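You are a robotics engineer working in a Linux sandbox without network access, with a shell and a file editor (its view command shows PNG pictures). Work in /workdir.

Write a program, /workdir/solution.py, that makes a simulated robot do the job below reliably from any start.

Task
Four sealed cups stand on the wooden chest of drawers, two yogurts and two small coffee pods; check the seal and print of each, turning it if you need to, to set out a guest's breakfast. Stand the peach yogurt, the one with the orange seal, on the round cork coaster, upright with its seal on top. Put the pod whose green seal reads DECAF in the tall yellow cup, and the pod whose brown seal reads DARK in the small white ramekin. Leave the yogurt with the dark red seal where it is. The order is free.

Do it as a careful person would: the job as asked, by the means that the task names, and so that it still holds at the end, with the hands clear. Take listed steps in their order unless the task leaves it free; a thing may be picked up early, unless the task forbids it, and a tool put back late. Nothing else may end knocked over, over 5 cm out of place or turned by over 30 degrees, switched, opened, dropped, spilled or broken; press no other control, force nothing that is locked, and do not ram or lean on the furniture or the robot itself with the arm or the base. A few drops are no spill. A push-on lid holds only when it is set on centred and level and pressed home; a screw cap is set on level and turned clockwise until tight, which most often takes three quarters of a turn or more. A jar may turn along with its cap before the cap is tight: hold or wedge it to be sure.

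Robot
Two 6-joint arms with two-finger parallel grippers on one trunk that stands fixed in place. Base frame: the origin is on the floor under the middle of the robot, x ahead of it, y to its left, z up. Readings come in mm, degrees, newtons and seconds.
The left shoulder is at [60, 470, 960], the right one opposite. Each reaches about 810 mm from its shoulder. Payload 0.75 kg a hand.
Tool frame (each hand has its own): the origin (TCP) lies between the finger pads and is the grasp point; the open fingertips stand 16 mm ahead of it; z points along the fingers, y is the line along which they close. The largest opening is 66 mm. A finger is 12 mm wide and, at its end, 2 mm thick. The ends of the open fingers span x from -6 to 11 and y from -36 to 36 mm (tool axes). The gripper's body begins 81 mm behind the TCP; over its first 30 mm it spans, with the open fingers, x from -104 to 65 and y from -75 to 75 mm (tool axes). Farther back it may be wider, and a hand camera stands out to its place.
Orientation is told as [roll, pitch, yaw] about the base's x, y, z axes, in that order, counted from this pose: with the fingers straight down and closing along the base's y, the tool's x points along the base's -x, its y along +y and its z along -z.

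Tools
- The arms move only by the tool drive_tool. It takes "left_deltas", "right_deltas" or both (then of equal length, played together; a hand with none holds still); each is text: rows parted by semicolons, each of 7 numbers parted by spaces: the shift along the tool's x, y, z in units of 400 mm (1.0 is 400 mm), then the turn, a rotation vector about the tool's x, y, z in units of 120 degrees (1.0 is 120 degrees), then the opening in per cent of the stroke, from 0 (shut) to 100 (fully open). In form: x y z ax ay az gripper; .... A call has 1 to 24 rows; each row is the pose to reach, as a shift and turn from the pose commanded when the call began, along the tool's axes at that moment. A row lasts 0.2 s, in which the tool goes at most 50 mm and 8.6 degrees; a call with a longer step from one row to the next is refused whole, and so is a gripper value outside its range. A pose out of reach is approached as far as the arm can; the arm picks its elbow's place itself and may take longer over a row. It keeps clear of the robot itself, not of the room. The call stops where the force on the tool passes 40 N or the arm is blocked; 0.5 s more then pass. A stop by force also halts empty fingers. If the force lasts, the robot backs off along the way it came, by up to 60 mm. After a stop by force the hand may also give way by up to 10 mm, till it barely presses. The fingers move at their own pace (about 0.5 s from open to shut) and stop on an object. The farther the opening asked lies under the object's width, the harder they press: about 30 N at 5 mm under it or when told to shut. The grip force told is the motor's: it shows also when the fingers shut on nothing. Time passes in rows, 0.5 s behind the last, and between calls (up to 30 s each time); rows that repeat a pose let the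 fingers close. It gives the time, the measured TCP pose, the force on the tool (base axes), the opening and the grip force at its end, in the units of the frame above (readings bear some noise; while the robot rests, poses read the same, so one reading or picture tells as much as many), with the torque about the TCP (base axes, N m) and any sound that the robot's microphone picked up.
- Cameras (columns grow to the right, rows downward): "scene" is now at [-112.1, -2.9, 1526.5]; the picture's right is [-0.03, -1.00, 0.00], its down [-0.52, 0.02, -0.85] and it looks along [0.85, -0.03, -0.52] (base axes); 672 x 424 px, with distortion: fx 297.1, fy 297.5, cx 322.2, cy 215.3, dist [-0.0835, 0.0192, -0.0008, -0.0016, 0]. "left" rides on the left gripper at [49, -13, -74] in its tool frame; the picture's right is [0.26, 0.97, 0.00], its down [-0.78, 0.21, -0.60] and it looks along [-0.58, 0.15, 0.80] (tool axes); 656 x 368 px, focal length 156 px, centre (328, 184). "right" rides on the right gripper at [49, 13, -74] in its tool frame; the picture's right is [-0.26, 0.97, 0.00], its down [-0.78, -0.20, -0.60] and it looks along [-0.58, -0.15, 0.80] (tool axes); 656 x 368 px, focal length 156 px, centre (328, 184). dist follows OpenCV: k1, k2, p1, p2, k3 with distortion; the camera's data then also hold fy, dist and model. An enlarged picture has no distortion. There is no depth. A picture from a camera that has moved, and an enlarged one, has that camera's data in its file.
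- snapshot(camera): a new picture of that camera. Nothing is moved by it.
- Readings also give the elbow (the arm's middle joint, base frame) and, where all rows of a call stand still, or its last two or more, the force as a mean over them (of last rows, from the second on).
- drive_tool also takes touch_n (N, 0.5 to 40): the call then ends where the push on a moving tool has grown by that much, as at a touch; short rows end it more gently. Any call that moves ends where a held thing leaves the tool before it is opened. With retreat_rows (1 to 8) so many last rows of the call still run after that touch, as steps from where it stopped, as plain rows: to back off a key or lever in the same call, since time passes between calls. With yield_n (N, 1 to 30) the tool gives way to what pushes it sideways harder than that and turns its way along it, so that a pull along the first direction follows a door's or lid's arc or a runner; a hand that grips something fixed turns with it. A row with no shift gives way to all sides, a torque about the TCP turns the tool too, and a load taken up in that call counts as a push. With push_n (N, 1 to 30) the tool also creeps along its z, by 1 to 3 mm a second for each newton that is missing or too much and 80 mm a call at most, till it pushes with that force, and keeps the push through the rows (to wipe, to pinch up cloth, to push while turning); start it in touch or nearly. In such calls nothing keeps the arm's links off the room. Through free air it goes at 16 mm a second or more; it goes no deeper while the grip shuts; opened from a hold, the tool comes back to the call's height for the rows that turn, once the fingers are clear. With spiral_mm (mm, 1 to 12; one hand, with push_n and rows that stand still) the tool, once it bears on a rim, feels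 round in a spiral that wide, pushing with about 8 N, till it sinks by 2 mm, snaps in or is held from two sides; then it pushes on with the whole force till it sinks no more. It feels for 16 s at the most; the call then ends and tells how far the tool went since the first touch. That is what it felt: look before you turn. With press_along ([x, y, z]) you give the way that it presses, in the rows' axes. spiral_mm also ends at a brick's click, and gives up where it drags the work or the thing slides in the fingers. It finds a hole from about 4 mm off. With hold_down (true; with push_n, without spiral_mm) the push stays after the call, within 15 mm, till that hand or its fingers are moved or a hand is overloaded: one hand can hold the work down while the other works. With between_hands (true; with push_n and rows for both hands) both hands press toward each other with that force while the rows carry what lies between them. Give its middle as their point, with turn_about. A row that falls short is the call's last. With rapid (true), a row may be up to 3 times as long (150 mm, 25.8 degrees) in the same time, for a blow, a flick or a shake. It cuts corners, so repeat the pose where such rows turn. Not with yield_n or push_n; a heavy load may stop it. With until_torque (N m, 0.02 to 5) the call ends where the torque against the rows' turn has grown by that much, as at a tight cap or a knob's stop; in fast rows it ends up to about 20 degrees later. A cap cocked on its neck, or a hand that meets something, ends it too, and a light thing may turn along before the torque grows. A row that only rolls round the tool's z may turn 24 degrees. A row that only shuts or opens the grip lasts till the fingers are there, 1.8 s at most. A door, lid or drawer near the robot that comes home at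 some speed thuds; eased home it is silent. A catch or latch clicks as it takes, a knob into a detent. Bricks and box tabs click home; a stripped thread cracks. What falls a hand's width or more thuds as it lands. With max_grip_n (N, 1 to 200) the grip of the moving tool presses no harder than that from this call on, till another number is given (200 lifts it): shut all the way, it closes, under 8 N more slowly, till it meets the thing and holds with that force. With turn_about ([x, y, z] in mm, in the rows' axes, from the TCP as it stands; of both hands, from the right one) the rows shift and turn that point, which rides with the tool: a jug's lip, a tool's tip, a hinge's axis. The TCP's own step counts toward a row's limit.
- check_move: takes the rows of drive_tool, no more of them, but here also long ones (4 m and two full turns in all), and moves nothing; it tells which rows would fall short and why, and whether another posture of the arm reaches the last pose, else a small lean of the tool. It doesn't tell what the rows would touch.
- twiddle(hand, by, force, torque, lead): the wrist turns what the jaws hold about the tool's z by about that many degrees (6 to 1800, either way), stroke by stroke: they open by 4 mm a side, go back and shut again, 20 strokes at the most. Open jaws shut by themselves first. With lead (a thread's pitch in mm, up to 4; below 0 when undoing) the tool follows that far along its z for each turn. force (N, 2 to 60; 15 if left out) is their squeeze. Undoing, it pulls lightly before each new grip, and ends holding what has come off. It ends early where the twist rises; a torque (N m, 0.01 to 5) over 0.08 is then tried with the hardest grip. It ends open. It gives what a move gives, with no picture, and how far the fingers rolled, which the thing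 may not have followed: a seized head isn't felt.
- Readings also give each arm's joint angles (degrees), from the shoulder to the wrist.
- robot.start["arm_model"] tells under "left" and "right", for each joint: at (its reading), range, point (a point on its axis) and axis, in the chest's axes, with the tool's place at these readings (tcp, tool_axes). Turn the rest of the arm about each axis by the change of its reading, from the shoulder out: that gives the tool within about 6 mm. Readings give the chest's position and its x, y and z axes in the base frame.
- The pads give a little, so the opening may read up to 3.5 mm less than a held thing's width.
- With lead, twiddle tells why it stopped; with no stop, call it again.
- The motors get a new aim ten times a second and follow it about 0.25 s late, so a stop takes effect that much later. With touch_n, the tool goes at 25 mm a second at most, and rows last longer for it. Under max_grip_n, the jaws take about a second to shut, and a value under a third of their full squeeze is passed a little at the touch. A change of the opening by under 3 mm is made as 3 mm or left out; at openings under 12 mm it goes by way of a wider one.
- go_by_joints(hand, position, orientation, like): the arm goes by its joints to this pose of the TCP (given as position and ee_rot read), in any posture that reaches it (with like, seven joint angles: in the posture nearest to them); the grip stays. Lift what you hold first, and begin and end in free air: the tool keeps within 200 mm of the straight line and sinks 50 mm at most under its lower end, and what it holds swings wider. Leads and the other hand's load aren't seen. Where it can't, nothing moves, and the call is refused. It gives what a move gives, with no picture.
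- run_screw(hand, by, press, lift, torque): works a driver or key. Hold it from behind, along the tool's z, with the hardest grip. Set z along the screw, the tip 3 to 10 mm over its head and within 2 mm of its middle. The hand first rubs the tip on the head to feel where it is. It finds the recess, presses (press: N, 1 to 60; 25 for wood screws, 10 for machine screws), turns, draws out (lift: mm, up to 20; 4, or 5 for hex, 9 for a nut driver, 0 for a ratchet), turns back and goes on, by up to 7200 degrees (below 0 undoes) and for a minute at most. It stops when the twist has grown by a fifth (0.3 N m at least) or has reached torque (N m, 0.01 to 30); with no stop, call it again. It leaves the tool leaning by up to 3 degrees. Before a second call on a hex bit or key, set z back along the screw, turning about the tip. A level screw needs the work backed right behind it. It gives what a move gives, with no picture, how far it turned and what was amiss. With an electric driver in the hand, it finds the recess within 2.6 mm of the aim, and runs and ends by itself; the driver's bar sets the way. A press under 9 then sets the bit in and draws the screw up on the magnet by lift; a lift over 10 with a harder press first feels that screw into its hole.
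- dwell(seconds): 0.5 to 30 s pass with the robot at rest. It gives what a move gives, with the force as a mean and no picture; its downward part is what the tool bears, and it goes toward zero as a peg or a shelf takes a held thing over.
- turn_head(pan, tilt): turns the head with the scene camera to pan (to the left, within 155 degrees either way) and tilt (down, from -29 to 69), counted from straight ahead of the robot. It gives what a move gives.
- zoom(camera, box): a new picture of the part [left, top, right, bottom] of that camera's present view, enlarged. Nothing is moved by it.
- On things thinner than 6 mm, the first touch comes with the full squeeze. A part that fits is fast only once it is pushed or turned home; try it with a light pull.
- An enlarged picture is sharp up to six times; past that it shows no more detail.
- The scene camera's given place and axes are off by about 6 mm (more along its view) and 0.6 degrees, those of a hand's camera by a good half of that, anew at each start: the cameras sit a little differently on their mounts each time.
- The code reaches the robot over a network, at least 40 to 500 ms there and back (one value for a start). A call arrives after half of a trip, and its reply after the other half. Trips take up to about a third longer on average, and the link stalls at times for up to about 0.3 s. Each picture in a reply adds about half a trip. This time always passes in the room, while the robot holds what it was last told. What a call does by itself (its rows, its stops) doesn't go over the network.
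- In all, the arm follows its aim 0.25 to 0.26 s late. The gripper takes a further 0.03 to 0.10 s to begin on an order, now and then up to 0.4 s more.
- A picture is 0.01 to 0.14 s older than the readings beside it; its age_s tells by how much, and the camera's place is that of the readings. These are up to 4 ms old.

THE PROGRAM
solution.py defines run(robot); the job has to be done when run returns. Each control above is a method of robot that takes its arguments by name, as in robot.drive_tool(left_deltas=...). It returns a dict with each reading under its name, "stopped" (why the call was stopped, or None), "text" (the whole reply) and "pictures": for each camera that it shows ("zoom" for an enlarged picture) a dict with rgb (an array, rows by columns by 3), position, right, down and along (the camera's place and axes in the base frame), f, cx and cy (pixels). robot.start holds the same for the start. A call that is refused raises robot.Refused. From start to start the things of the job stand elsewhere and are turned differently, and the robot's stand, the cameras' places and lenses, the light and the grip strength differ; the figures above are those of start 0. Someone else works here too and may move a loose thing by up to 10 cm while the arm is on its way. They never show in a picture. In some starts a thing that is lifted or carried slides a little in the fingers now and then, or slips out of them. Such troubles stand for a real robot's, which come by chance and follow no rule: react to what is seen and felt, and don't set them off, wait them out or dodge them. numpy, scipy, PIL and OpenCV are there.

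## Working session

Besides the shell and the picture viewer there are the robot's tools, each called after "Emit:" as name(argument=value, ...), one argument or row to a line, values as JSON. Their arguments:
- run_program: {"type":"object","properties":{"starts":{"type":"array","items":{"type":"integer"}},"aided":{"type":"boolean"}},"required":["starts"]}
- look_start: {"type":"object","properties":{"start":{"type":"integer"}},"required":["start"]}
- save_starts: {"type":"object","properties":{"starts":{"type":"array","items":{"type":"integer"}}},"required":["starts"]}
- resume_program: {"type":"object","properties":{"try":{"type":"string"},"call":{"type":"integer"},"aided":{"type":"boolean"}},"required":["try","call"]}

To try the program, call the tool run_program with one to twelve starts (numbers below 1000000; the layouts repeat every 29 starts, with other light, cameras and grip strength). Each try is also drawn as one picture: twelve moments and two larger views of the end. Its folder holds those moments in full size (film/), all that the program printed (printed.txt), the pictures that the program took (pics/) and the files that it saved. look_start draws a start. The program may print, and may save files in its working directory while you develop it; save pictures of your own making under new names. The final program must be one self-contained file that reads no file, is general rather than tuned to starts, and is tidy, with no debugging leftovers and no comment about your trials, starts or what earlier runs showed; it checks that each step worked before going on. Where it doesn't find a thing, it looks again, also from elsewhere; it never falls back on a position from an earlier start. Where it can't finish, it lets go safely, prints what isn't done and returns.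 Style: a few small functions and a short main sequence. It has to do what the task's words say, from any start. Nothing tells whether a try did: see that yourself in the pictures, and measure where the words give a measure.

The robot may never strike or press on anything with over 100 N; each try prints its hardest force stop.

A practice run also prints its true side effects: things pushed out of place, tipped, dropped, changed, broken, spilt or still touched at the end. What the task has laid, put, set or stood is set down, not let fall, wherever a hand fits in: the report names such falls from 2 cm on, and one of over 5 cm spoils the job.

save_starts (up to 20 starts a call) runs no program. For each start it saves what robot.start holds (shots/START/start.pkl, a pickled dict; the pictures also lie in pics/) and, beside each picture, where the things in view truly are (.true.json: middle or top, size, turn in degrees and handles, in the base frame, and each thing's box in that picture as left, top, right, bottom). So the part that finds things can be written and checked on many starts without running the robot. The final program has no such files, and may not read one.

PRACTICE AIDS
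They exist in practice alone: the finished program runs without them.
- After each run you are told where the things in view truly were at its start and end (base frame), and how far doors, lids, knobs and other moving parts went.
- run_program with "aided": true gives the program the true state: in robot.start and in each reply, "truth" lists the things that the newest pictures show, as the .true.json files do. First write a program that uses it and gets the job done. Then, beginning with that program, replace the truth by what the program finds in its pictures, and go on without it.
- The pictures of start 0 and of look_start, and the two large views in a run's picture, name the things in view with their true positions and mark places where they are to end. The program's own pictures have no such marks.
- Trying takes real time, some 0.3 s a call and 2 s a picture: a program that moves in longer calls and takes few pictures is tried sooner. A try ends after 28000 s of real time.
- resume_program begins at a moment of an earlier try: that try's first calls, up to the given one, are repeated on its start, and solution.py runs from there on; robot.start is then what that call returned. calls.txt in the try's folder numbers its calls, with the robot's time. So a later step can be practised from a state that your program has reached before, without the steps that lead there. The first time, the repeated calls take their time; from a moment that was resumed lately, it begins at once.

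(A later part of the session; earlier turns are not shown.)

View /workdir/m.png

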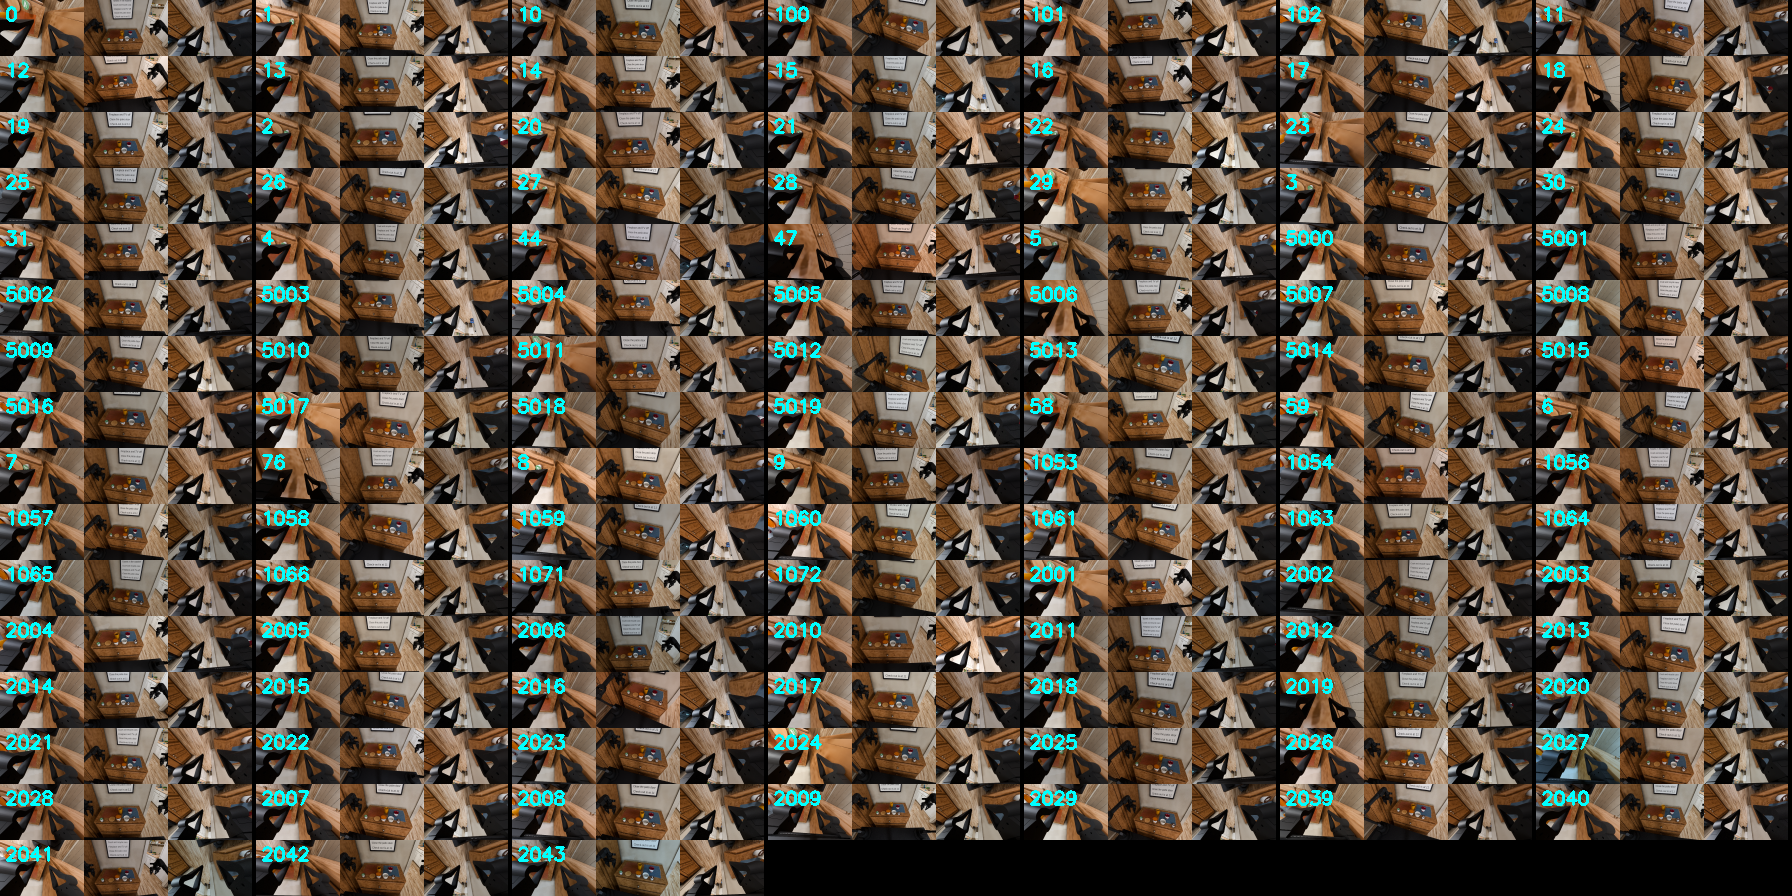

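```bash
cd /workdir && ls && ls dev && cat build.sh && wc -l solution.py && diff solution.py dev/final_v8.py && echo same
```

```text
build.sh
dev
m.png
m1.png
m2.png
pics
runs
shots
solution.py
start0
tab.py
a1.py
a2.py
a3.py
a4.py
a5.py
control.py
control_v1.py
control_v2.py
control_v3.py
control_v4.py
control_v5.py
control_v6.py
control_v7.py
control_v8.py
e1.py
ends.py
evalcast.py
evalh.py
evalp.py
evalplan.py
evals.py
exp1.py
final_v8.py
hook_drop.py
hook_mover.py
joint.py
lagplot.py
lags.py
lib.py
minpitch.py
mont.py
motion.py
oor.py
oor2.py
quals.sh
rec.py
replay.py
resurvey.py
show.py
slides.py
t1.py
vision.py
vision_v1.py
vision_v2.py
#!/bin/sh
cd /workdir
if [ "$1" = final ]; then cat dev/vision.py dev/control.py > solution.py; else cat dev/vision.py dev/control.py $1 dev/rec.py > solution.py; fi
python3 -c "import ast;ast.parse(open('solution.py').read())"
818 solution.py
same
```

```bash
cd /workdir && cat dev/vision.py
```

```text
"""Set out a breakfast: decaf pod into the cup, dark pod into the ramekin, peach yogurt onto the coaster.

Things are told apart by their shapes and seal colours, and placed by fitting their outlines to the pictures:
roughly from the head, then closely from the hand that takes them. Lengths are in mm.
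"""
from collections import namedtuple
from itertools import product

import cv2
import numpy as np
from scipy.spatial.transform import Rotation

TOP = 1000.0
UP = np.array([0.0, 0.0, 1.0])

# Mixes of brightness, paleness, greenness and yellowness in which a surface stands out from what lies round it.
WHITE, VIVID, GREEN, DARK = (0, .7, .5, 0), (0, -1, 0, 0), (0, 0, .8, 0), (-.3, 0, 0, 0)
YELLOW, CORK, RED = (0, -.7, 0, .5), (.1, 0, 0, 1.5), (0, -.5, -.5, 0)
BRIGHT, PALE = (.5, 0, 0, 0), (.1, .8, 0, 0)

# A body of revolution: radii at its foot and top, height, and the radius and lower edge of its cap.
Shape = namedtuple('Shape', 'foot top height cap cap_z wall_mix top_mix wall_paint top_paint')
SHAPES = {
    'decaf': Shape(17.6, 22.3, 42, 22.5, 40.8, WHITE, GREEN, 'white', 'green'),
    'dark': Shape(17.6, 22.3, 42, 22.5, 40.8, WHITE, DARK, 'white', 'brown'),
    'peach': Shape(28, 35, 64.8, 38.5, 55.8, WHITE, VIVID, 'white', 'vivid'),
    'cherry': Shape(28, 35, 64.8, 38.5, 55.8, WHITE, RED, 'white', 'red'),
    'cup': Shape(26.7, 34, 85.5, 34, 85.5, YELLOW, YELLOW, 'vivid', None),
    'ramekin': Shape(36.5, 42, 41.3, 42, 41.3, WHITE, WHITE, 'white', 'white'),
    'coaster': Shape(47.6, 47.6, 6, 47.6, 6, CORK, CORK, 'cork', 'cork'),
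}
PODS, YOGURTS = ('decaf', 'dark'), ('peach', 'cherry')
PRINT_RING, LABEL_EDGE = 19.7, 5.5

# Edge points with their tangents, outward directions and colour mixes; a line is a thin bright stripe.
Outline = namedtuple('Outline', 'points tangents outward mixes line')
# The axis points from a thing's foot to its top; quality is the share of its outline that a picture bore out.
Thing = namedtuple('Thing', 'name centre axis quality', defaults=(UP, 0.0))


def unit(v):
    return v / np.linalg.norm(v, axis=-1, keepdims=True)


def turn_onto(a, b):
    """The smallest rotation that takes direction a to direction b."""
    return Rotation.align_vectors([b], [a])[0].as_matrix()


def grid(spread, step):
    axes = [np.arange(-int(s / step), int(s / step) + 1) * step for s in spread]
    return np.stack(np.meshgrid(*axes), -1).reshape(-1, 3).astype(float)


class View:
    """An undistorted picture with its camera's place and axes."""

    def __init__(self, picture, position=None, axes=None):
        self.rgb = cv2.GaussianBlur(picture['rgb'].astype(np.float32), (0, 0), 0.7)
        (red, green, blue), most = cv2.split(self.rgb), self.rgb.max(2) + 20
        self.tones = cv2.merge([np.log(most), self.rgb.min(2) / most, (green - red) / (green + red + 20),
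                                np.clip((green - blue) / (abs(red - blue) + 15), 0, 1)])
        self.position = picture['position'] if position is None else position
        self.axes = np.array([picture[k] for k in ('right', 'down', 'along')]) if axes is None else axes
        self.focal, self.centre = picture['f'], np.array([picture['cx'], picture['cy']])
        self.clear = np.pad(np.ones(np.subtract(self.rgb.shape[:2], 4), np.uint8), 2)
        hue, sat, val = cv2.split(cv2.cvtColor(cv2.GaussianBlur(self.rgb, (0, 0), 0.8) / 255, cv2.COLOR_RGB2HSV))
        self.paints = {
            'white': (sat < 0.3) & (val > 0.28),
            'green': (hue > 85) & (hue < 175) & (sat > 0.2),
            'brown': ((hue < 45) | (hue > 345)) & (sat > 0.15) & (val < 0.38),
            'red': ((hue > 320) | (hue < 5)) & (sat > 0.5),
            'vivid': (hue > 20) & (hue < 58) & (sat > 0.75),
            'cork': (hue > 22) & (hue < 48) & (sat > 0.3) & (sat < 0.9),
        }

    def project(self, points):
        q = (points - self.position) @ self.axes.T
        return q[..., :2] / np.maximum(q[..., 2:], 5) * self.focal + self.centre

    def pixels_per_mm(self, point):
        return self.focal / max((point - self.position) @ self.axes[2], 30)

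    def hide(self, points, margin=3):
        """Leave out of every fit what lies behind the convex body of these points."""
        hull = cv2.convexHull(self.project(points).astype(np.int32))
        cv2.fillConvexPoly(self.clear, hull, 0)
        cv2.polylines(self.clear, [hull], True, 0, 2 * margin)

    def at(self, image, uv):
        u = np.clip(uv[..., 0].astype(int), 0, image.shape[1] - 1)
        v = np.clip(uv[..., 1].astype(int), 0, image.shape[0] - 1)
        return image[v, u]

    def tones_at(self, uv):
        return cv2.remap(self.tones, (uv - 0.5).astype(np.float32), None, cv2.INTER_LINEAR, borderMode=cv2.BORDER_REPLICATE)

    def normals(self, outline):
        uv = self.project(outline.points)
        normals = unit((self.project(outline.points + outline.tangents) - uv)[:, ::-1] * [1, -1] + 1e-9)
        outward = ((self.project(outline.points + outline.outward) - uv) * normals).sum(1, keepdims=True)
        return np.where(outward < 0, -normals, normals)


def join(pieces):
    return Outline(*(np.concatenate(field) for field in zip(*pieces)))


def piece(points, tangents, outward, mix, line=False):
    n = len(points)
    return Outline(points, *(np.broadcast_to(v, (n, np.shape(v)[-1])) for v in (tangents, outward, mix)), np.full(n, line))


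def radials(angles):
    return np.stack([np.cos(angles), np.sin(angles), 0 * angles], -1)


def foot_of(thing):
    return thing.centre - thing.axis * SHAPES[thing.name].height / 2


def hull_of(thing):
    shape, ring = SHAPES[thing.name], radials(np.linspace(0, 2 * np.pi, 16, endpoint=False))
    points = np.concatenate([ring * shape.foot, ring * shape.cap + UP * shape.cap_z, ring * shape.cap + UP * shape.height])
    return foot_of(thing) + points @ turn_onto(UP, thing.axis).T


def body_frame(view, thing):
    """The body's axes, the camera's place in them, its bearing and the half angle of the wall that it sees."""
    shape, frame = SHAPES[thing.name], turn_onto(UP, thing.axis)
    eye = (view.position - foot_of(thing)) @ frame
    cone = shape.foot + (shape.top - shape.foot) * eye[2] / shape.cap_z
    return frame, eye, np.arctan2(eye[1], eye[0]), np.arccos(np.clip(cone / (np.hypot(*eye[:2]) + 1e-6), -1, 1))


def under_cap(shape, points, eye):
    """Which points the cap hides from a camera above it."""
    if eye[2] < shape.cap_z + 1:
        return np.zeros(len(points), bool)
    through = points + (eye - points) * ((shape.cap_z - points[:, 2:]) / (eye[2] - points[:, 2:]))
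    return (points[:, 2] < shape.cap_z - 0.1) & (np.hypot(*through[:, :2].T) < shape.cap + 0.5)


def outline_of(view, thing):
    """The edges that a thing shows to the camera."""
    name, shape = thing.name, SHAPES[thing.name]
    frame, eye, bearing, half = body_frame(view, thing)
    around = np.linspace(-np.pi, np.pi, 48, endpoint=False)
    near, far = around[abs(around) < half - 0.15], around[abs(around) > half + 0.05]

    def ring(radius, z, angles, outward, mix, line=False):
        out = radials(bearing + angles)
        return piece(out * radius + UP * z, np.cross(UP, out), out * outward[0] + UP * outward[1], mix, line)

    pieces = [ring(shape.foot, 0.3, *((near, (0, -1)) if eye[2] > 0 else (far, (1, 0))), shape.wall_mix)]
    for out in radials(bearing + np.array([-half, half])) if half > 0.2 and name != 'coaster' else []:
        rise = out * (shape.top - shape.foot) + UP * shape.cap_z
        heights = np.linspace(0.42 if name in YOGURTS else 0.08, 0.92, 12)[:, None]
        pieces.append(piece(out * shape.foot + heights * rise, unit(rise), out, shape.wall_mix))
    if name in YOGURTS:
        pieces.append(ring(shape.foot + 0.7, LABEL_EDGE, near, (0, 1), PALE))
    if shape.cap_z < shape.height:
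        pieces.append(ring(shape.cap if eye[2] > shape.cap_z else shape.top, shape.cap_z, near, (0, 1), PALE))
    if eye[2] > shape.height:
        pieces.append(ring(shape.cap, shape.height, far, (1, 0), shape.top_mix))
    elif name not in PODS:
        pieces.append(ring(shape.cap, shape.height, near, (0, 1), shape.top_mix))
    if eye[2] > shape.height + 0.25 * np.hypot(*eye[:2]):
        if name in PODS:
            pieces.append(ring(PRINT_RING, shape.height, around, (1, 0), PALE, line=True))
        elif name in ('cup', 'ramekin'):
            pieces.append(ring(shape.top - 2.6, shape.height, near, (-1, 0), BRIGHT))
    whole = join(pieces)
    points, tangents, outward, mixes, line = (field[~under_cap(shape, whole.points, eye)] for field in whole)
    return Outline(points @ frame.T + foot_of(thing), tangents @ frame.T, outward @ frame.T, mixes, line)


def faces_of(view, thing):
    """Points on the top and on the wall of a thing that the camera sees, with the paint that each face has."""
    shape = SHAPES[thing.name]
    frame, eye, bearing, half = body_frame(view, thing)
    faces = []
    if shape.top_paint and eye[2] > shape.height + 0.3 * np.hypot(*eye[:2]):
        disc = np.concatenate([radials(np.arange(12) * np.pi / 6) * shape.cap * r for r in (0.4, 0.72)])
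        faces.append((disc + UP * shape.height, shape.top_paint))
    out = radials(bearing + np.linspace(-0.7, 0.7, 7) * half)
    wall = np.concatenate([out * (shape.foot + (shape.top - shape.foot) * h) + UP * shape.cap_z * h
                           for h in (0.45, 0.6, 0.75)])
    if half > 0.6 and thing.name != 'coaster':
        faces.append((wall[~under_cap(shape, wall, eye)], shape.wall_paint))
    return [(points @ frame.T + foot_of(thing), paint) for points, paint in faces if len(points)]


def paint_match(view, faces, shifts):
    """For each shift, the share of the right paint on the worst face."""
    match = np.ones(len(shifts))
    for points, paint in faces:
        uv = view.project(points + shifts[:, None])
        seen = view.at(view.clear, uv)
        match = np.minimum(match, ((view.at(view.paints[paint], uv) * seen).sum(1) + 1.5) / (seen.sum(1) + 3))
    return match


def edge_match(view, outline, shifts, reach):
    """For each shift, how well the outline's steps lie within reach (mm) of steps in the picture."""
    steps = ~outline.line
    across = view.normals(outline)[steps] * max(1.5, reach * view.pixels_per_mm(outline.points.mean(0)))
    uv = view.project(outline.points[steps] + shifts[:, None])
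    tones = np.stack([(view.tones_at(uv + k * across) * outline.mixes[steps]).sum(-1) for k in (-1, -0.33, 0.33, 1)])
    contrast = np.maximum(tones[0] - tones[2], tones[1] - tones[3])
    seen = view.at(view.clear, uv)
    return (np.clip(contrast / 0.15, -0.5, 1) * seen + 0.4 * (1 - seen)).mean(1)


def nearest_edges(view, outline, reach):
    """The strongest fitting edge across each outline point: its pixel, the normal, and whether it is seen and found."""
    uv, normals = view.project(outline.points), view.normals(outline)
    scale = view.pixels_per_mm(outline.points.mean(0))
    offsets = np.linspace(-1, 1, 33) * max(1.5, reach * scale)
    across = normals[:, None] * max(1.2, 0.6 * scale) * np.where(outline.line, 1.4, 1)[:, None, None]
    spots = uv[:, None] + offsets[:, None] * normals[:, None]
    inside, middle, outside = ((view.tones_at(spots + k * across) * outline.mixes[:, None]).sum(-1) for k in (-1, 0, 1))
    response = np.where(outline.line[:, None], middle - np.maximum(inside, outside), inside - outside)
    rows, best = np.arange(len(uv)), response.argmax(1)
    seen = view.at(view.clear, spots[rows, best]) > 0
    return spots[rows, best], normals, seen, seen & (response[rows, best] > 0.04) & (best > 0) & (best < len(offsets) - 1)


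def fit(view, outline_at, guess, sigma, reaches=(3, 2, 1.5, 1.5)):
    """Fit the parameters of outline_at to the picture's edges; give them and the share of the outline found."""
    state, sigma = np.array(guess, float), np.array(sigma, float)
    quality = 0.0
    for reach in reaches:
        outline, motions = outline_at(state)
        if len(outline.points) < 12:
            return state, 0.0
        edges, normals, seen, found = nearest_edges(view, outline, reach)
        uv = view.project(outline.points)
        slopes = np.stack([((view.project(outline.points + 0.1 * m) - uv) * normals).sum(1) * 10 for m in motions], 1)
        misses, step = ((edges - uv) * normals).sum(1), np.zeros(len(state))
        noise = max(0.45, 0.35 * view.pixels_per_mm(outline.points.mean(0)))
        for width in (4, 2, 1.5, 1.5):
            weights = found / (1 + ((misses - slopes @ step) / (width * noise)) ** 2) / (3 * noise) ** 2
            step = np.linalg.solve(slopes.T @ (slopes * weights[:, None]) + np.diag(sigma ** -2),
                                   slopes.T @ (weights * misses) - (state - guess) / sigma ** 2)
        state += step
        quality = (found & (abs(misses - slopes @ step) < 2.5 * noise)).sum() / max(seen.sum(), 0.5 * len(seen))
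    return state, quality


def best_places(view, thing, spread, step, count):
    """The likeliest places for a thing on a grid round its centre, well apart from each other."""
    shifts = grid(spread, step)
    score = paint_match(view, faces_of(view, thing), shifts)
    outline, shifts, score = outline_of(view, thing), shifts[score > 0.3], score[score > 0.3]
    if not len(shifts) or len(outline.points) < 12:
        return
    score += edge_match(view, outline, shifts, step)
    for _ in range(count):
        if np.isfinite(score.max()):
            shift = shifts[score.argmax()]
            score[np.linalg.norm(shifts - shift, axis=1) < 2.5 * step] = -np.inf
            yield thing._replace(centre=thing.centre + shift)


def refine(view, thing, slack, lean):
    """Fit a thing's pose from close by, letting it shift by about slack (mm) and lean by about lean (degrees)."""
    across = turn_onto(UP, thing.axis)[:, :2]

    def posed(state):
        turn = Rotation.from_rotvec(across @ state[3:], degrees=True)
        return thing._replace(centre=thing.centre + state[:3], axis=turn.apply(thing.axis))

    def outline_at(state):
        outline = outline_of(view, posed(state))
        arms = np.radians(outline.points - thing.centre - state[:3])
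        return outline, [*np.eye(3), *(np.cross(axis, arms) for axis in across.T)]

    state, quality = fit(view, outline_at, np.zeros(5), [slack] * 3 + [lean] * 2, (4, 3, 2, 2, 1.5, 1.5))
    paint = paint_match(view, faces_of(view, posed(state)), np.zeros((1, 3)))[0]
    return posed(state)._replace(quality=quality * min(1, paint / 0.45))


def locate(view, thing, spread, slack, lean):
    """Find a thing within spread (mm along x, y, z) of where it is expected."""
    best = thing._replace(quality=0.0)
    for rough in best_places(view, thing, spread, 5, 8):
        for close in best_places(view, rough, np.minimum(spread, 6), 2, 1):
            best = max(best, refine(view, close, slack, lean), key=lambda seen: seen.quality)
        if best.quality > 0.88:
            break
    return best


# The left hand's camera in its tool frame; the right hand's is its mirror image.
MOUNT = np.array([49.0, -13.0, -74.0])
MOUNT_AXES = np.array([[.2558, .9667, 0], [-.776, .2053, -.5965], [-.5767, .1526, .8026]])
# A finger as x, distance out from its pad, z: three edges that its camera sees, and a hull round all of it.
FINGER_EDGES = np.array([[[15.1, 17.9, -16.4], [8.3, 4.2, 16.5]], [[6, .5, 16.5], [1.2, .5, 16.7]],
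                         [[-2.7, .9, 12.2], [-21.5, 6.1, -40]]])
FINGER_HULL = np.array([[8.3, 0, 16.5], [8.3, 4.2, 16.5], [-1.1, 0, 16.7], [-1.1, 4.2, 16.7], [-21.5, 6, -40],
                        [19.5, 6, -38], [19.5, 27, -38], [-21.5, 27, -40], [-24, 7, -52], [24, 7, -47], [24, 29, -47]])


def both_fingers(points, gap):
    return [(points + [0, gap / 2, 0]) * [1, side, 1] for side in (-1, 1)]


def camera_mount(side):
    if side == 'left':
        return MOUNT, MOUNT_AXES
    return MOUNT * [1, -1, 1], MOUNT_AXES * [1, -1, 1] * [[-1], [1], [1]]


def mount_from_fingers(picture, side, gap):
    """Where a hand's camera truly sits in the tool frame, from how it sees the fingers, and how sure that is."""
    nominal, axes = camera_mount(side)
    view = View(picture, nominal, axes)
    pieces = [piece(np.linspace(a, b, n), unit(b - a), np.array(out), DARK) for edges in both_fingers(FINGER_EDGES, gap)
              for (a, b), n, out in zip(edges, (20, 8, 24), ([1, 0, 0], [0, 0, 1], [-1, 0, 0]))]
    fingers = join(pieces)
    shifts = grid([12, 12, 12], 1.5)
    guess = shifts[(edge_match(view, fingers, shifts, 1.5) - 2e-4 * (shifts ** 2).sum(1)).argmax()]
    shift, quality = fit(view, lambda s: (fingers._replace(points=fingers.points + s), np.eye(3)), guess, [5, 5, 5])
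    return nominal - shift, quality
```

```bash
cd /workdir && cat dev/control.py
```

```text
SHOULDERS = {'left': np.array([60.0, 470, 960]), 'right': np.array([60.0, -470, 960])}
FINGERS_DOWN = np.diag([-1.0, 1.0, -1.0])
UPPER_ARM, FOREARM, WRIST_BACK = 306, 300, 200
STRETCHED, FULL_SPAN, LEAST_BEND = 530, 595, 10
STROKE = 66
PAD = np.array([2.0, 0, 8])
HAND_POINTS = np.concatenate([*both_fingers(np.linspace([5, 3, 16], [24, 29, -60], 7), STROKE),
                              grid([25, 75, 15], 12.5) + [0, 0, -96], grid([15, 30, 15], 15) + [50, 0, -92],
                              grid([35, 35, 70], 35) + [0, 0, -190]])

AREAS, AREA_SPREAD = [np.array([490, y, TOP]) for y in (-240, 40, 320)], np.array([190, 170, 0])
TUMBLED = [unit(np.array([0.01, 0, -1])), *unit(radials(np.arange(12) * np.pi / 6) + 0.12 * UP)]
FLOOR, CLEARANCE = 5.5, 27
SWINGS = range(-40, 41, 10)

# How a thing is moved: the hand's possible tilts, the grip's height over the thing's centre and its force,
# how far short of the target the hand first stops to see it, and how high the hand stays over the target's rim.
Job = namedtuple('Job', 'name target tilts grip_height force short over_rim')
JOBS = [Job('decaf', 'cup', range(35, 70, 3), 7, 10, 35, 17),
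        Job('dark', 'ramekin', range(35, 70, 3), 7, 10, 0, 7),
        Job('peach', 'coaster', [55], -15.5, 14, 0, 8)]
Way = namedtuple('Way', 'worth hand pick_axes place_axes')


class Trouble(Exception):
    """A step did not work out."""


def tool_axes(tilt, heading):
    """Fingers leaning out from straight down by tilt, toward heading (degrees), and closing level."""
    return Rotation.from_euler('yz', [-tilt, heading], degrees=True).as_matrix() @ FINGERS_DOWN


def polar(side, point):
    x, y = (point - SHOULDERS[side])[:2]
    return np.array([np.hypot(x, y), np.degrees(np.arctan2(y, x)), point[2]])


def from_polar(side, radius, bearing, z):
    return SHOULDERS[side] * [1, 1, 0] + radius * radials(np.radians(bearing)) + UP * z


def wrist_turn(bearing, axes):
    """The tool's turn from fingers down and facing out along bearing, as a rotation vector in degrees."""
    return Rotation.from_matrix(tool_axes(0, bearing).T @ axes).as_rotvec(degrees=True)


def span_at(side, position, axes):
    """How far the wrist is from the shoulder at a pose of the tool."""
    return np.linalg.norm(position - WRIST_BACK * axes[:, 2] - SHOULDERS[side])


def posture(side, position, axes):
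    """The angles of waist, shoulder, elbow and wrist at a pose of the tool, with a point and the axis of each joint."""
    shoulder, wrist = SHOULDERS[side], position - WRIST_BACK * axes[:, 2]
    radius, bearing, z = polar(side, wrist)
    out = radials(np.radians(bearing))
    span = min(span_at(side, position, axes), UPPER_ARM + FOREARM - 1)
    rise = np.arctan2(z - shoulder[2], radius) + np.arccos((UPPER_ARM ** 2 + span ** 2 - FOREARM ** 2) / (2 * UPPER_ARM * span))
    fold = np.arccos((span ** 2 - UPPER_ARM ** 2 - FOREARM ** 2) / (2 * UPPER_ARM * FOREARM))
    droop = np.arctan2(-axes[2, 2], axes[:, 2] @ out) + rise - fold
    elbow = shoulder + UPPER_ARM * (np.cos(rise) * out + np.sin(rise) * UP)
    joints = [(shoulder, UP), *((point, np.cross(UP, out)) for point in (shoulder, elbow, wrist))]
    return np.array([bearing, *np.degrees([-rise, fold, droop])]), joints


def bend_at(side, position, axes):
    """How far the wrist is bent at a pose of the tool; a straight wrist cannot follow small turns."""
    (elbow, _), (wrist, _) = posture(side, position, axes)[1][2:]
    return np.degrees(np.arccos(min(1, unit(wrist - elbow) @ axes[:, 2])))


def lag_limits(radius):
    """How far waist, shoulder, elbow and wrist trail their command (degrees) while their angles fall and grow."""
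    return np.array([[-0.15, -max(0.5, (radius - 170) / 180), -0.8, -0.35], [0.15, 0.35, 0.25, 0.2]])


def lead(side, position, axes, lag):
    """The pose to command so that joints which trail by lag leave the tool at the given pose."""
    for (point, axis), angle in zip(posture(side, position, axes)[1][::-1], lag[::-1]):
        turn = Rotation.from_rotvec(axis * angle, degrees=True).as_matrix()
        position, axes = point + turn @ (position - point), turn @ axes
    return position, axes


class Hand:
    """One arm. Its axes are the read ones put right by what its camera has seen of upright things."""

    def __init__(self, robot, side):
        self.robot, self.side = robot, side
        self.twist, self.mount, self.load, self.opening = np.eye(3), None, None, STROKE
        self.read(robot.start)
        self.aim = self.position, self.read_axes

    def read(self, reply):
        self.position = np.array(reply[self.side + '_position'])
        self.read_axes = Rotation.from_euler('xyz', reply[self.side + '_ee_rot'], degrees=True).as_matrix() @ FINGERS_DOWN
        self.gap = reply[self.side + '_finger_gap']

    @property
    def axes(self):
        return self.read_axes @ self.twist

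    def play(self, poses, **options):
        for first in range(0, len(poses), 24):
            origin, frame = self.aim
            rows = [[*(position - origin) @ frame / 400, *Rotation.from_matrix(frame.T @ axes).as_rotvec(degrees=True) / 120,
                     100 * self.opening / STROKE] for position, axes in poses[first:first + 24]]
            text = '; '.join(' '.join(f'{value:.5f}' for value in row) for row in rows)
            reply = self.robot.drive_tool(**{self.side + '_deltas': text}, **options)
            self.read(reply)
            self.aim = poses[first:first + 24][-1]
            if reply['stopped'] or 'out of reach' in reply['text']:
                self.aim = self.position, self.read_axes
                raise Trouble(f'the {self.side} arm was stopped: {reply["stopped"] or "out of reach"}')

    def path(self, position, axes, pace):
        """Commands that ease to a pose at up to pace mm a row, swing about the shoulder and lead the joints' friction."""
        start, end = polar(self.side, self.position), polar(self.side, position)
        bent = wrist_turn(start[1], self.read_axes)
        turn = wrist_turn(end[1], axes @ self.twist.T) - bent
        length = np.linalg.norm((end - start) * [1, np.radians(max(start[0], end[0])), 1])
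        count = max(4, int(1.6 * max(length / pace, (np.linalg.norm(turn) + abs(end[1] - start[1])) / 6)) + 1)
        angles = posture(self.side, self.position, self.read_axes)[0]
        lag = posture(self.side, *self.aim)[0] - angles
        excess = lag - np.clip(lag, *lag_limits(start[0]))
        excess = np.array([np.minimum(excess, 0), np.maximum(excess, 0)])
        poses = []
        for share in (1 - np.cos(np.pi * np.arange(1, count + 1) / count)) / 2:
            spot = start + share * (end - start)
            wrist = Rotation.from_rotvec(bent + share * turn, degrees=True).as_matrix()
            pose = from_polar(self.side, *spot), tool_axes(0, spot[1]) @ wrist
            before, angles = angles, posture(self.side, *pose)[0]
            lag = np.clip(lag + np.clip(5 * (angles - before), -0.9, 0.9), *(lag_limits(spot[0]) + excess))
            poses.append(lead(self.side, *pose, lag))
        return poses + poses[-1:]

    def glide(self, position, axes=None, pace=35):
        """Go to a pose; a stretched arm reads its own friction as a large force, so it goes on after such a stop."""
        axes = self.axes if axes is None else axes
        for tries_left in range(7, -1, -1):
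            try:
                return self.play(self.path(position, axes, pace))
            except Trouble:
                if not tries_left or span_at(self.side, self.position, self.read_axes) < STRETCHED:
                    raise

    def reach(self, position, axes, pace=35, within=3):
        """Glide to a pose, and again while the soft joints leave the tool off it."""
        for _ in range(3):
            self.glide(position, axes, pace)
            if np.linalg.norm(position - self.position) < within:
                break

    def grip(self, opening, **options):
        self.opening = opening
        self.play([self.aim] * 4, **options)

    def rise(self, z, within):
        """Go up to a height, drawing in only as far as the arm's length demands."""
        if self.position[2] < z - within:
            radius, bearing, _ = polar(self.side, self.position)
            goals = [from_polar(self.side, radius - less, bearing, z) for less in range(0, 150, 5)]
            goal = min(goals, key=lambda goal: max(span_at(self.side, goal, self.read_axes), FULL_SPAN - 10))
            self.reach(goal, self.axes, 18, within)

    def rest(self):
        """Draw back to beside the chest, out of the head's view of it."""
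        inward = -35 if self.side == 'left' else 35
        goal = from_polar(self.side, 190, inward, 1160)
        if np.linalg.norm(goal - self.position) < 25:
            return
        self.rise(1140, 12)
        bearing = polar(self.side, self.position)[1]
        if abs(bearing) < 10 or bearing * inward < 0:
            self.glide(from_polar(self.side, 180, bearing, 1160), tool_axes(40, bearing))
        self.glide(goal, tool_axes(40, inward))

    def look(self):
        picture = self.robot.snapshot(camera=self.side)['pictures'][self.side]
        if self.mount is None:
            mount, quality = mount_from_fingers(picture, self.side, self.gap)
            if quality < 0.7:
                raise Trouble('the fingers are not seen clearly')
            self.mount = mount
        view = View(picture, self.position + self.axes @ self.mount, camera_mount(self.side)[1] @ self.axes.T)
        for finger in both_fingers(FINGER_HULL, self.gap):
            view.hide(self.position + finger @ self.axes.T)
        return view

    def sight(self, view, thing, spread, slack, lean):
        """Where a thing is as this arm reckons; how a standing thing seems to lean corrects the hand's axes."""
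        seen = locate(view, thing, spread, slack, 8 if is_lying(thing) else lean)
        surprise = np.linalg.norm(seen.centre - thing.centre)
        if seen.quality < min(0.5, 0.3 + 0.012 * surprise):
            raise Trouble(f'the {thing.name} is not seen from the {self.side} hand')
        if is_lying(thing):
            return seen
        upright = turn_onto(seen.axis, thing.axis)
        self.twist = self.read_axes.T @ upright @ self.axes
        return thing._replace(centre=self.position + upright @ (seen.centre - self.position))

    def hold(self, thing):
        """Note how a thing rides with the tool, midway between the fingers."""
        self.load = thing._replace(centre=(thing.centre - self.position) @ self.axes * [1, 0, 1], axis=thing.axis @ self.axes)

    def held(self):
        return self.load._replace(centre=self.position + self.axes @ self.load.centre, axis=self.axes @ self.load.axis)

    def is_holding(self):
        return self.load is not None and self.gap > 1.7 * SHAPES[self.load.name].foot

    def check_load(self):
        if not self.is_holding():
            raise Trouble(f'the {self.load.name} is not between the fingers')

    def let_go(self):
        """Open no wider than needed, draw the fingers off the thing, and then open fully."""
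        thing, self.load = self.held(), None
        self.grip(min(STROKE, 1.18 * self.gap))
        if thing.name in PODS:
            self.glide(self.position + 35 * UP, pace=10)
        else:
            if self.position[2] > thing.centre[2]:
                self.glide(np.append(self.position[:2], thing.centre[2] - 7), pace=8)
            self.glide(self.position + 18 * UP - 60 * unit(self.axes[:, 2] * [1, 1, 0]), pace=10)
        self.opening = STROKE

    def back_off(self):
        self.load = None
        if self.gap > 5:
            self.grip(STROKE)
        self.glide(self.position - 50 * self.axes[:, 2], pace=12)
        self.opening = STROKE


def is_lying(thing):
    return abs(thing.axis[2]) < 0.7


def apart(a, b):
    return np.linalg.norm((a - b)[..., :2], axis=-1)


def head_areas(robot):
    """Enlarged pictures of the chest's top from the head, each with the middle and the spread of what it covers."""
    scene = View(robot.snapshot(camera='scene')['pictures']['scene'])
    for middle in AREAS:
        corners = scene.project(middle + (grid([1, 1, 0], 1) * (AREA_SPREAD + 45))[:, None] + [0 * UP, 80 * UP]).reshape(-1, 2)
        box = np.clip([*corners.min(0), *corners.max(0)], 0, scene.rgb.shape[1::-1] * 2)
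        yield View(robot.zoom(camera='scene', box=[int(v) for v in box])['pictures']['zoom']), middle, AREA_SPREAD


def hand_areas(hand, known):
    """A picture from a raised hand less the known things, with the middle and the spread of each patch near it."""
    bearing = polar(hand.side, AREAS[1])[1]
    hand.glide(from_polar(hand.side, 340, bearing, 1220), tool_axes(35, bearing))
    view = hand.look()
    hand.rest()
    for seen in [locate(view, thing, [45, 45, 0], 8, 3) for thing in known]:
        view.hide(hull_of(seen))
    return [(view, middle, [65, 65, 0]) for middle in AREAS[1] + grid([130, 400, 0], 130) if apart(middle, view.position) < 450]


def search(areas, tumbled=None, known=()):
    """The things that stand on the chest, and the pod named as tumbled also where it lies or stands on its seal."""
    areas, things = list(areas), dict(known)
    for name, axes, least in [(name, [UP], 0.48) for name in SHAPES] + [(tumbled, TUMBLED, 0.74)] * (tumbled in PODS):
        if name in things:
            continue
        height = SHAPES[name].height / 2
        guesses = [(view, Thing(name, middle + UP * height, axis), spread) for view, middle, spread in areas for axis in axes]
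        seen, view = max(((locate(view, guess, spread, 8, 10 if is_lying(guess) else 1), view) for view, guess, spread in guesses),
                         key=lambda pair: pair[0].quality)
        if seen.quality > least:
            ray = seen.centre - view.position
            things[name] = seen._replace(centre=seen.centre + ray * (TOP + height - seen.centre[2]) / ray[2],
                                         axis=seen.axis if is_lying(seen) else axes[0])
            for view in {area[0] for area in areas}:
                view.hide(hull_of(seen))
    return things


def search_further(hands, things, job):
    """Look for what the head has missed from each hand in turn."""
    for hand in hands:
        if job.name not in things or job.target not in things:
            things = search(hand_areas(hand, things.values()), job.name, things)
    return things


def check_unmoved(robot, things):
    """Make sure that the head does not now see a thing somewhere else."""
    for name, seen in search(head_areas(robot)).items():
        if name in things and seen.quality > 0.65 and apart(seen.centre, things[name].centre) > 15:
            raise Trouble(f'the {name} has been moved')


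def top_of(thing):
    return thing.centre[2] + SHAPES[thing.name].height / 2


def beside(points, thing):
    """How far the points lie outside the upright cylinder round a thing."""
    return apart(points, thing.centre) - SHAPES[thing.name].cap * (1.3 if is_lying(thing) else 1)


def room_for(points, things):
    return np.min([np.maximum(beside(points, thing), points[:, 2] - top_of(thing)) for thing in things], initial=15)


def way_in(side, spot, tilt, swing, others):
    """The worth of a way in to a spot, by its room, its swing and the arm's strain, and the tool's axes on it."""
    axes = tool_axes(tilt, polar(side, spot)[1] + swing)
    swept = spot + np.concatenate([HAND_POINTS - [0, 0, back] for back in (0, 30, 60, 90)]) @ axes.T
    room, span = room_for(swept, others), span_at(side, spot + 45 * UP, axes)
    if room < -15 or span > FULL_SPAN:
        return -np.inf, axes
    strain = 0.15 * max(0, span - STRETCHED) + 1.5 * max(0, LEAST_BEND - bend_at(side, spot, axes))
    return room - 0.3 * abs(swing) * min(1, tilt / 35) - strain, axes


def approaches(thing, bearing, tilt):
    """The tilts and swings at which a thing may be taken; a lying one is taken square to its axis."""
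    if not is_lying(thing):
        return [(min(tilt, 55), swing) for swing in SWINGS]
    along = np.degrees(np.arctan2(thing.axis[1], thing.axis[0])) - bearing
    swings = np.clip((along + np.arange(0, 360, 90)) % 360 - 180, -160, 160)
    return [(tilt, swing) for tilt in (0, 15, 30, 45) for swing in swings if tilt == 0 or abs(swing) < 70]


def grip_point(job, thing):
    return thing.centre + UP * job.grip_height * thing.axis[2] ** 2


def plan(hands, things, job):
    """The hand and its axes for taking a thing and for putting it down upright, with the most room among the others."""
    thing, target = things[job.name], things[job.target]
    others = [other for other in things.values() if other.name != job.name]
    outsiders = [other for other in others if other.name != job.target]
    grip = grip_point(job, thing) + 4 * UP
    drop = np.append(target.centre[:2], max(top_of(target) + job.over_rim, grip[2] + FLOOR))
    ways = []
    for hand, tilt in product(hands, job.tilts):
        radius, bearing, _ = polar(hand.side, grip)
        there, place_axes = max((way_in(hand.side, drop, tilt, swing, outsiders) for swing in SWINGS), key=lambda way: way[0])
        for approach in approaches(thing, bearing, tilt):
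            here, pick_axes = way_in(hand.side, grip, *approach, others)
            lean = np.degrees(np.arccos(min(1, abs(place_axes[2] @ pick_axes.T @ thing.axis))))
            worth = min(here, there) + 0.01 * here - 0.07 * tilt - 0.005 * radius - 0.5 * max(0, lean - 15)
            ways.append(Way(worth, hand, pick_axes, place_axes))
    best = max(ways, key=lambda way: way.worth)
    if best.worth == -np.inf:
        raise Trouble(f'there is no clear way to take the {job.name} to the {job.target}')
    return best[1:]


def hover(hand, thing):
    """Bring the hand above a thing, higher than anything that stands on the chest."""
    overhead = tool_axes(35, polar(hand.side, thing.centre)[1])
    hand.glide(np.append(thing.centre[:2], top_of(thing) + 10) - 75 * overhead[:, 2], overhead)


def pick(hand, job, thing, axes):
    """Close in on a thing by sight and grip it."""
    thing = hand.sight(hand.look(), thing, [40, 40, 12], 8, 4)
    for back, spread, slack, lean in ((75, [20, 20, 10], 5, 2), (30, [12, 12, 6], 3, 1)):
        hand.reach(grip_point(job, thing) - axes @ (PAD + [0, 0, back]), axes, 20, back / 10)
        thing = hand.sight(hand.look(), thing, spread, slack, lean)
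    hand.reach(grip_point(job, thing) - axes @ PAD, axes, 10, 2.5)
    hand.grip(0, max_grip_n=job.force)
    hand.hold(thing)
    hand.check_load()


def carry(hand, over, axes, things, within=7):
    """Lift the load clear of what lies on the way and take it to above a point."""
    shift = (over - axes @ hand.load.centre - hand.position) * [1, 1, 0]
    points = np.concatenate([hull_of(hand.held()), *(hand.position + HAND_POINTS @ frame.T for frame in (hand.axes, axes))])
    swept = np.concatenate([points + share * shift for share in np.linspace(0, 1, 20)])
    depths = [top_of(thing) - swept[beside(swept, thing) < 6, 2].min(initial=np.inf) for thing in things]
    goal = hand.position + shift + UP * max(0, CLEARANCE + max([TOP - swept[:, 2].min(), *depths]))
    hand.rise(goal[2], 6)
    hand.reach(goal, axes, 25, within)


def look_past_load(hand):
    """Check how far the load has slid down in the fingers, and give a view of what lies round it."""
    hand.check_load()
    view, load = hand.look(), hand.held()
    seen = locate(view, load, [0, 0, 16], 3, 5)
    if seen.quality > 0.45:
        hand.hold(seen._replace(centre=np.append(load.centre[:2], min(seen.centre[2], load.centre[2] + 2))))
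    view.hide(hull_of(hand.held()))
    return view


def set_down(hand, over, axes, floor, lowest=0):
    """Lower the load at a point till it is on the floor or the hand is as low as it may go, and let go."""
    hang = hand.position[2] - hull_of(hand.held())[:, 2].min()
    hand.reach(np.append((over - axes @ hand.load.centre)[:2], max(floor + hang, lowest)), axes, 8)
    hand.check_load()
    hand.let_go()


def place(hand, job, axes, things):
    """Bring the load over its target by sight and put it down there."""
    target, ahead = things[job.target], unit(axes[:, 2] * [1, 1, 0])
    for short, spread, slack in ((job.short, [30, 30, 10], 5), (0, [12, 12, 5], 3)):
        carry(hand, target.centre - short * ahead, axes, {**things, job.target: target}.values())
        target = hand.sight(look_past_load(hand), target, spread, slack, 3)
    carry(hand, target.centre, axes, [target], 5)
    set_down(hand, target.centre, axes, foot_of(target)[2] + FLOOR, top_of(target) + job.over_rim)


def put_back(robot, hand, origin, axes, things):
    """Stand the load on a free spot near where it was taken."""
    carry(hand, origin.centre, axes, things.values())
    others = [thing for thing in {**things, **search(head_areas(robot))}.values() if thing.name != origin.name]
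    points = np.concatenate([HAND_POINTS @ axes.T + origin.centre - axes @ hand.load.centre, hull_of(origin)])
    shifts = [shift for shift in grid([75, 75, 0], 15) if shift[0] >= 0]
    shift = max(shifts, key=lambda shift: room_for(points + shift, others) - 0.1 * np.linalg.norm(shift))
    carry(hand, origin.centre + shift, axes, others)
    set_down(hand, origin.centre + shift, axes, hull_of(origin)[:, 2].min())


def move(robot, hands, things, job):
    """Take a thing to its target; if that fails on the way, set it down again and back off."""
    hand, pick_axes, place_axes = plan(hands, things, job)
    try:
        hover(hand, things[job.name])
        check_unmoved(robot, things)
        pick(hand, job, things[job.name], pick_axes)
        origin = hand.held()
        offset = origin.centre - things[job.name].centre
        others = {name: thing._replace(centre=thing.centre + offset) for name, thing in things.items() if name != job.name}
        try:
            place(hand, job, place_axes, others)
        except (Trouble, robot.Refused):
            if hand.is_holding():
                put_back(robot, hand, origin, pick_axes, others)
            raise
    except (Trouble, robot.Refused):
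        hand.back_off()
        raise


def is_done(job, things, delivered):
    """Whether the thing is seen on or in its target; a pod let go inside counts if it is seen nowhere else."""
    if job.target not in things:
        return False
    if job.name not in things:
        return delivered and job.name in PODS
    return apart(things[job.name].centre, things[job.target].centre) < (25 if job.name in PODS else 15)


def finish(robot, hands, job):
    """Look and move the thing till the job is seen to be done; if it cannot be done, give the reason."""
    delivered, reason = False, None
    for tries_left in range(5, -1, -1):
        try:
            for hand in hands:
                hand.rest()
            things = search(head_areas(robot), job.name)
            if is_done(job, things, delivered):
                return None
            if not tries_left:
                break
            things = search_further(hands, things, job)
            for name in (job.name, job.target):
                if name not in things:
                    return f'the {name} is not found'
            if not is_done(job, things, delivered):
                delivered = False
                move(robot, hands, things, job)
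            delivered, reason = True, 'it is not seen in its place afterwards'
        except (Trouble, robot.Refused) as trouble:
            reason = str(trouble)
    return reason


def run(robot):
    robot.turn_head(pan=5, tilt=42)
    hands = [Hand(robot, side) for side in SHOULDERS]
    failed = [job for job in JOBS if finish(robot, hands, job)]
    things = search(head_areas(robot))
    for job in JOBS:
        if job in failed or not is_done(job, things, True):
            reason = finish(robot, hands, job)
            if reason:
                print(f'Not done: {job.name} to {job.target}; {reason}.')
```

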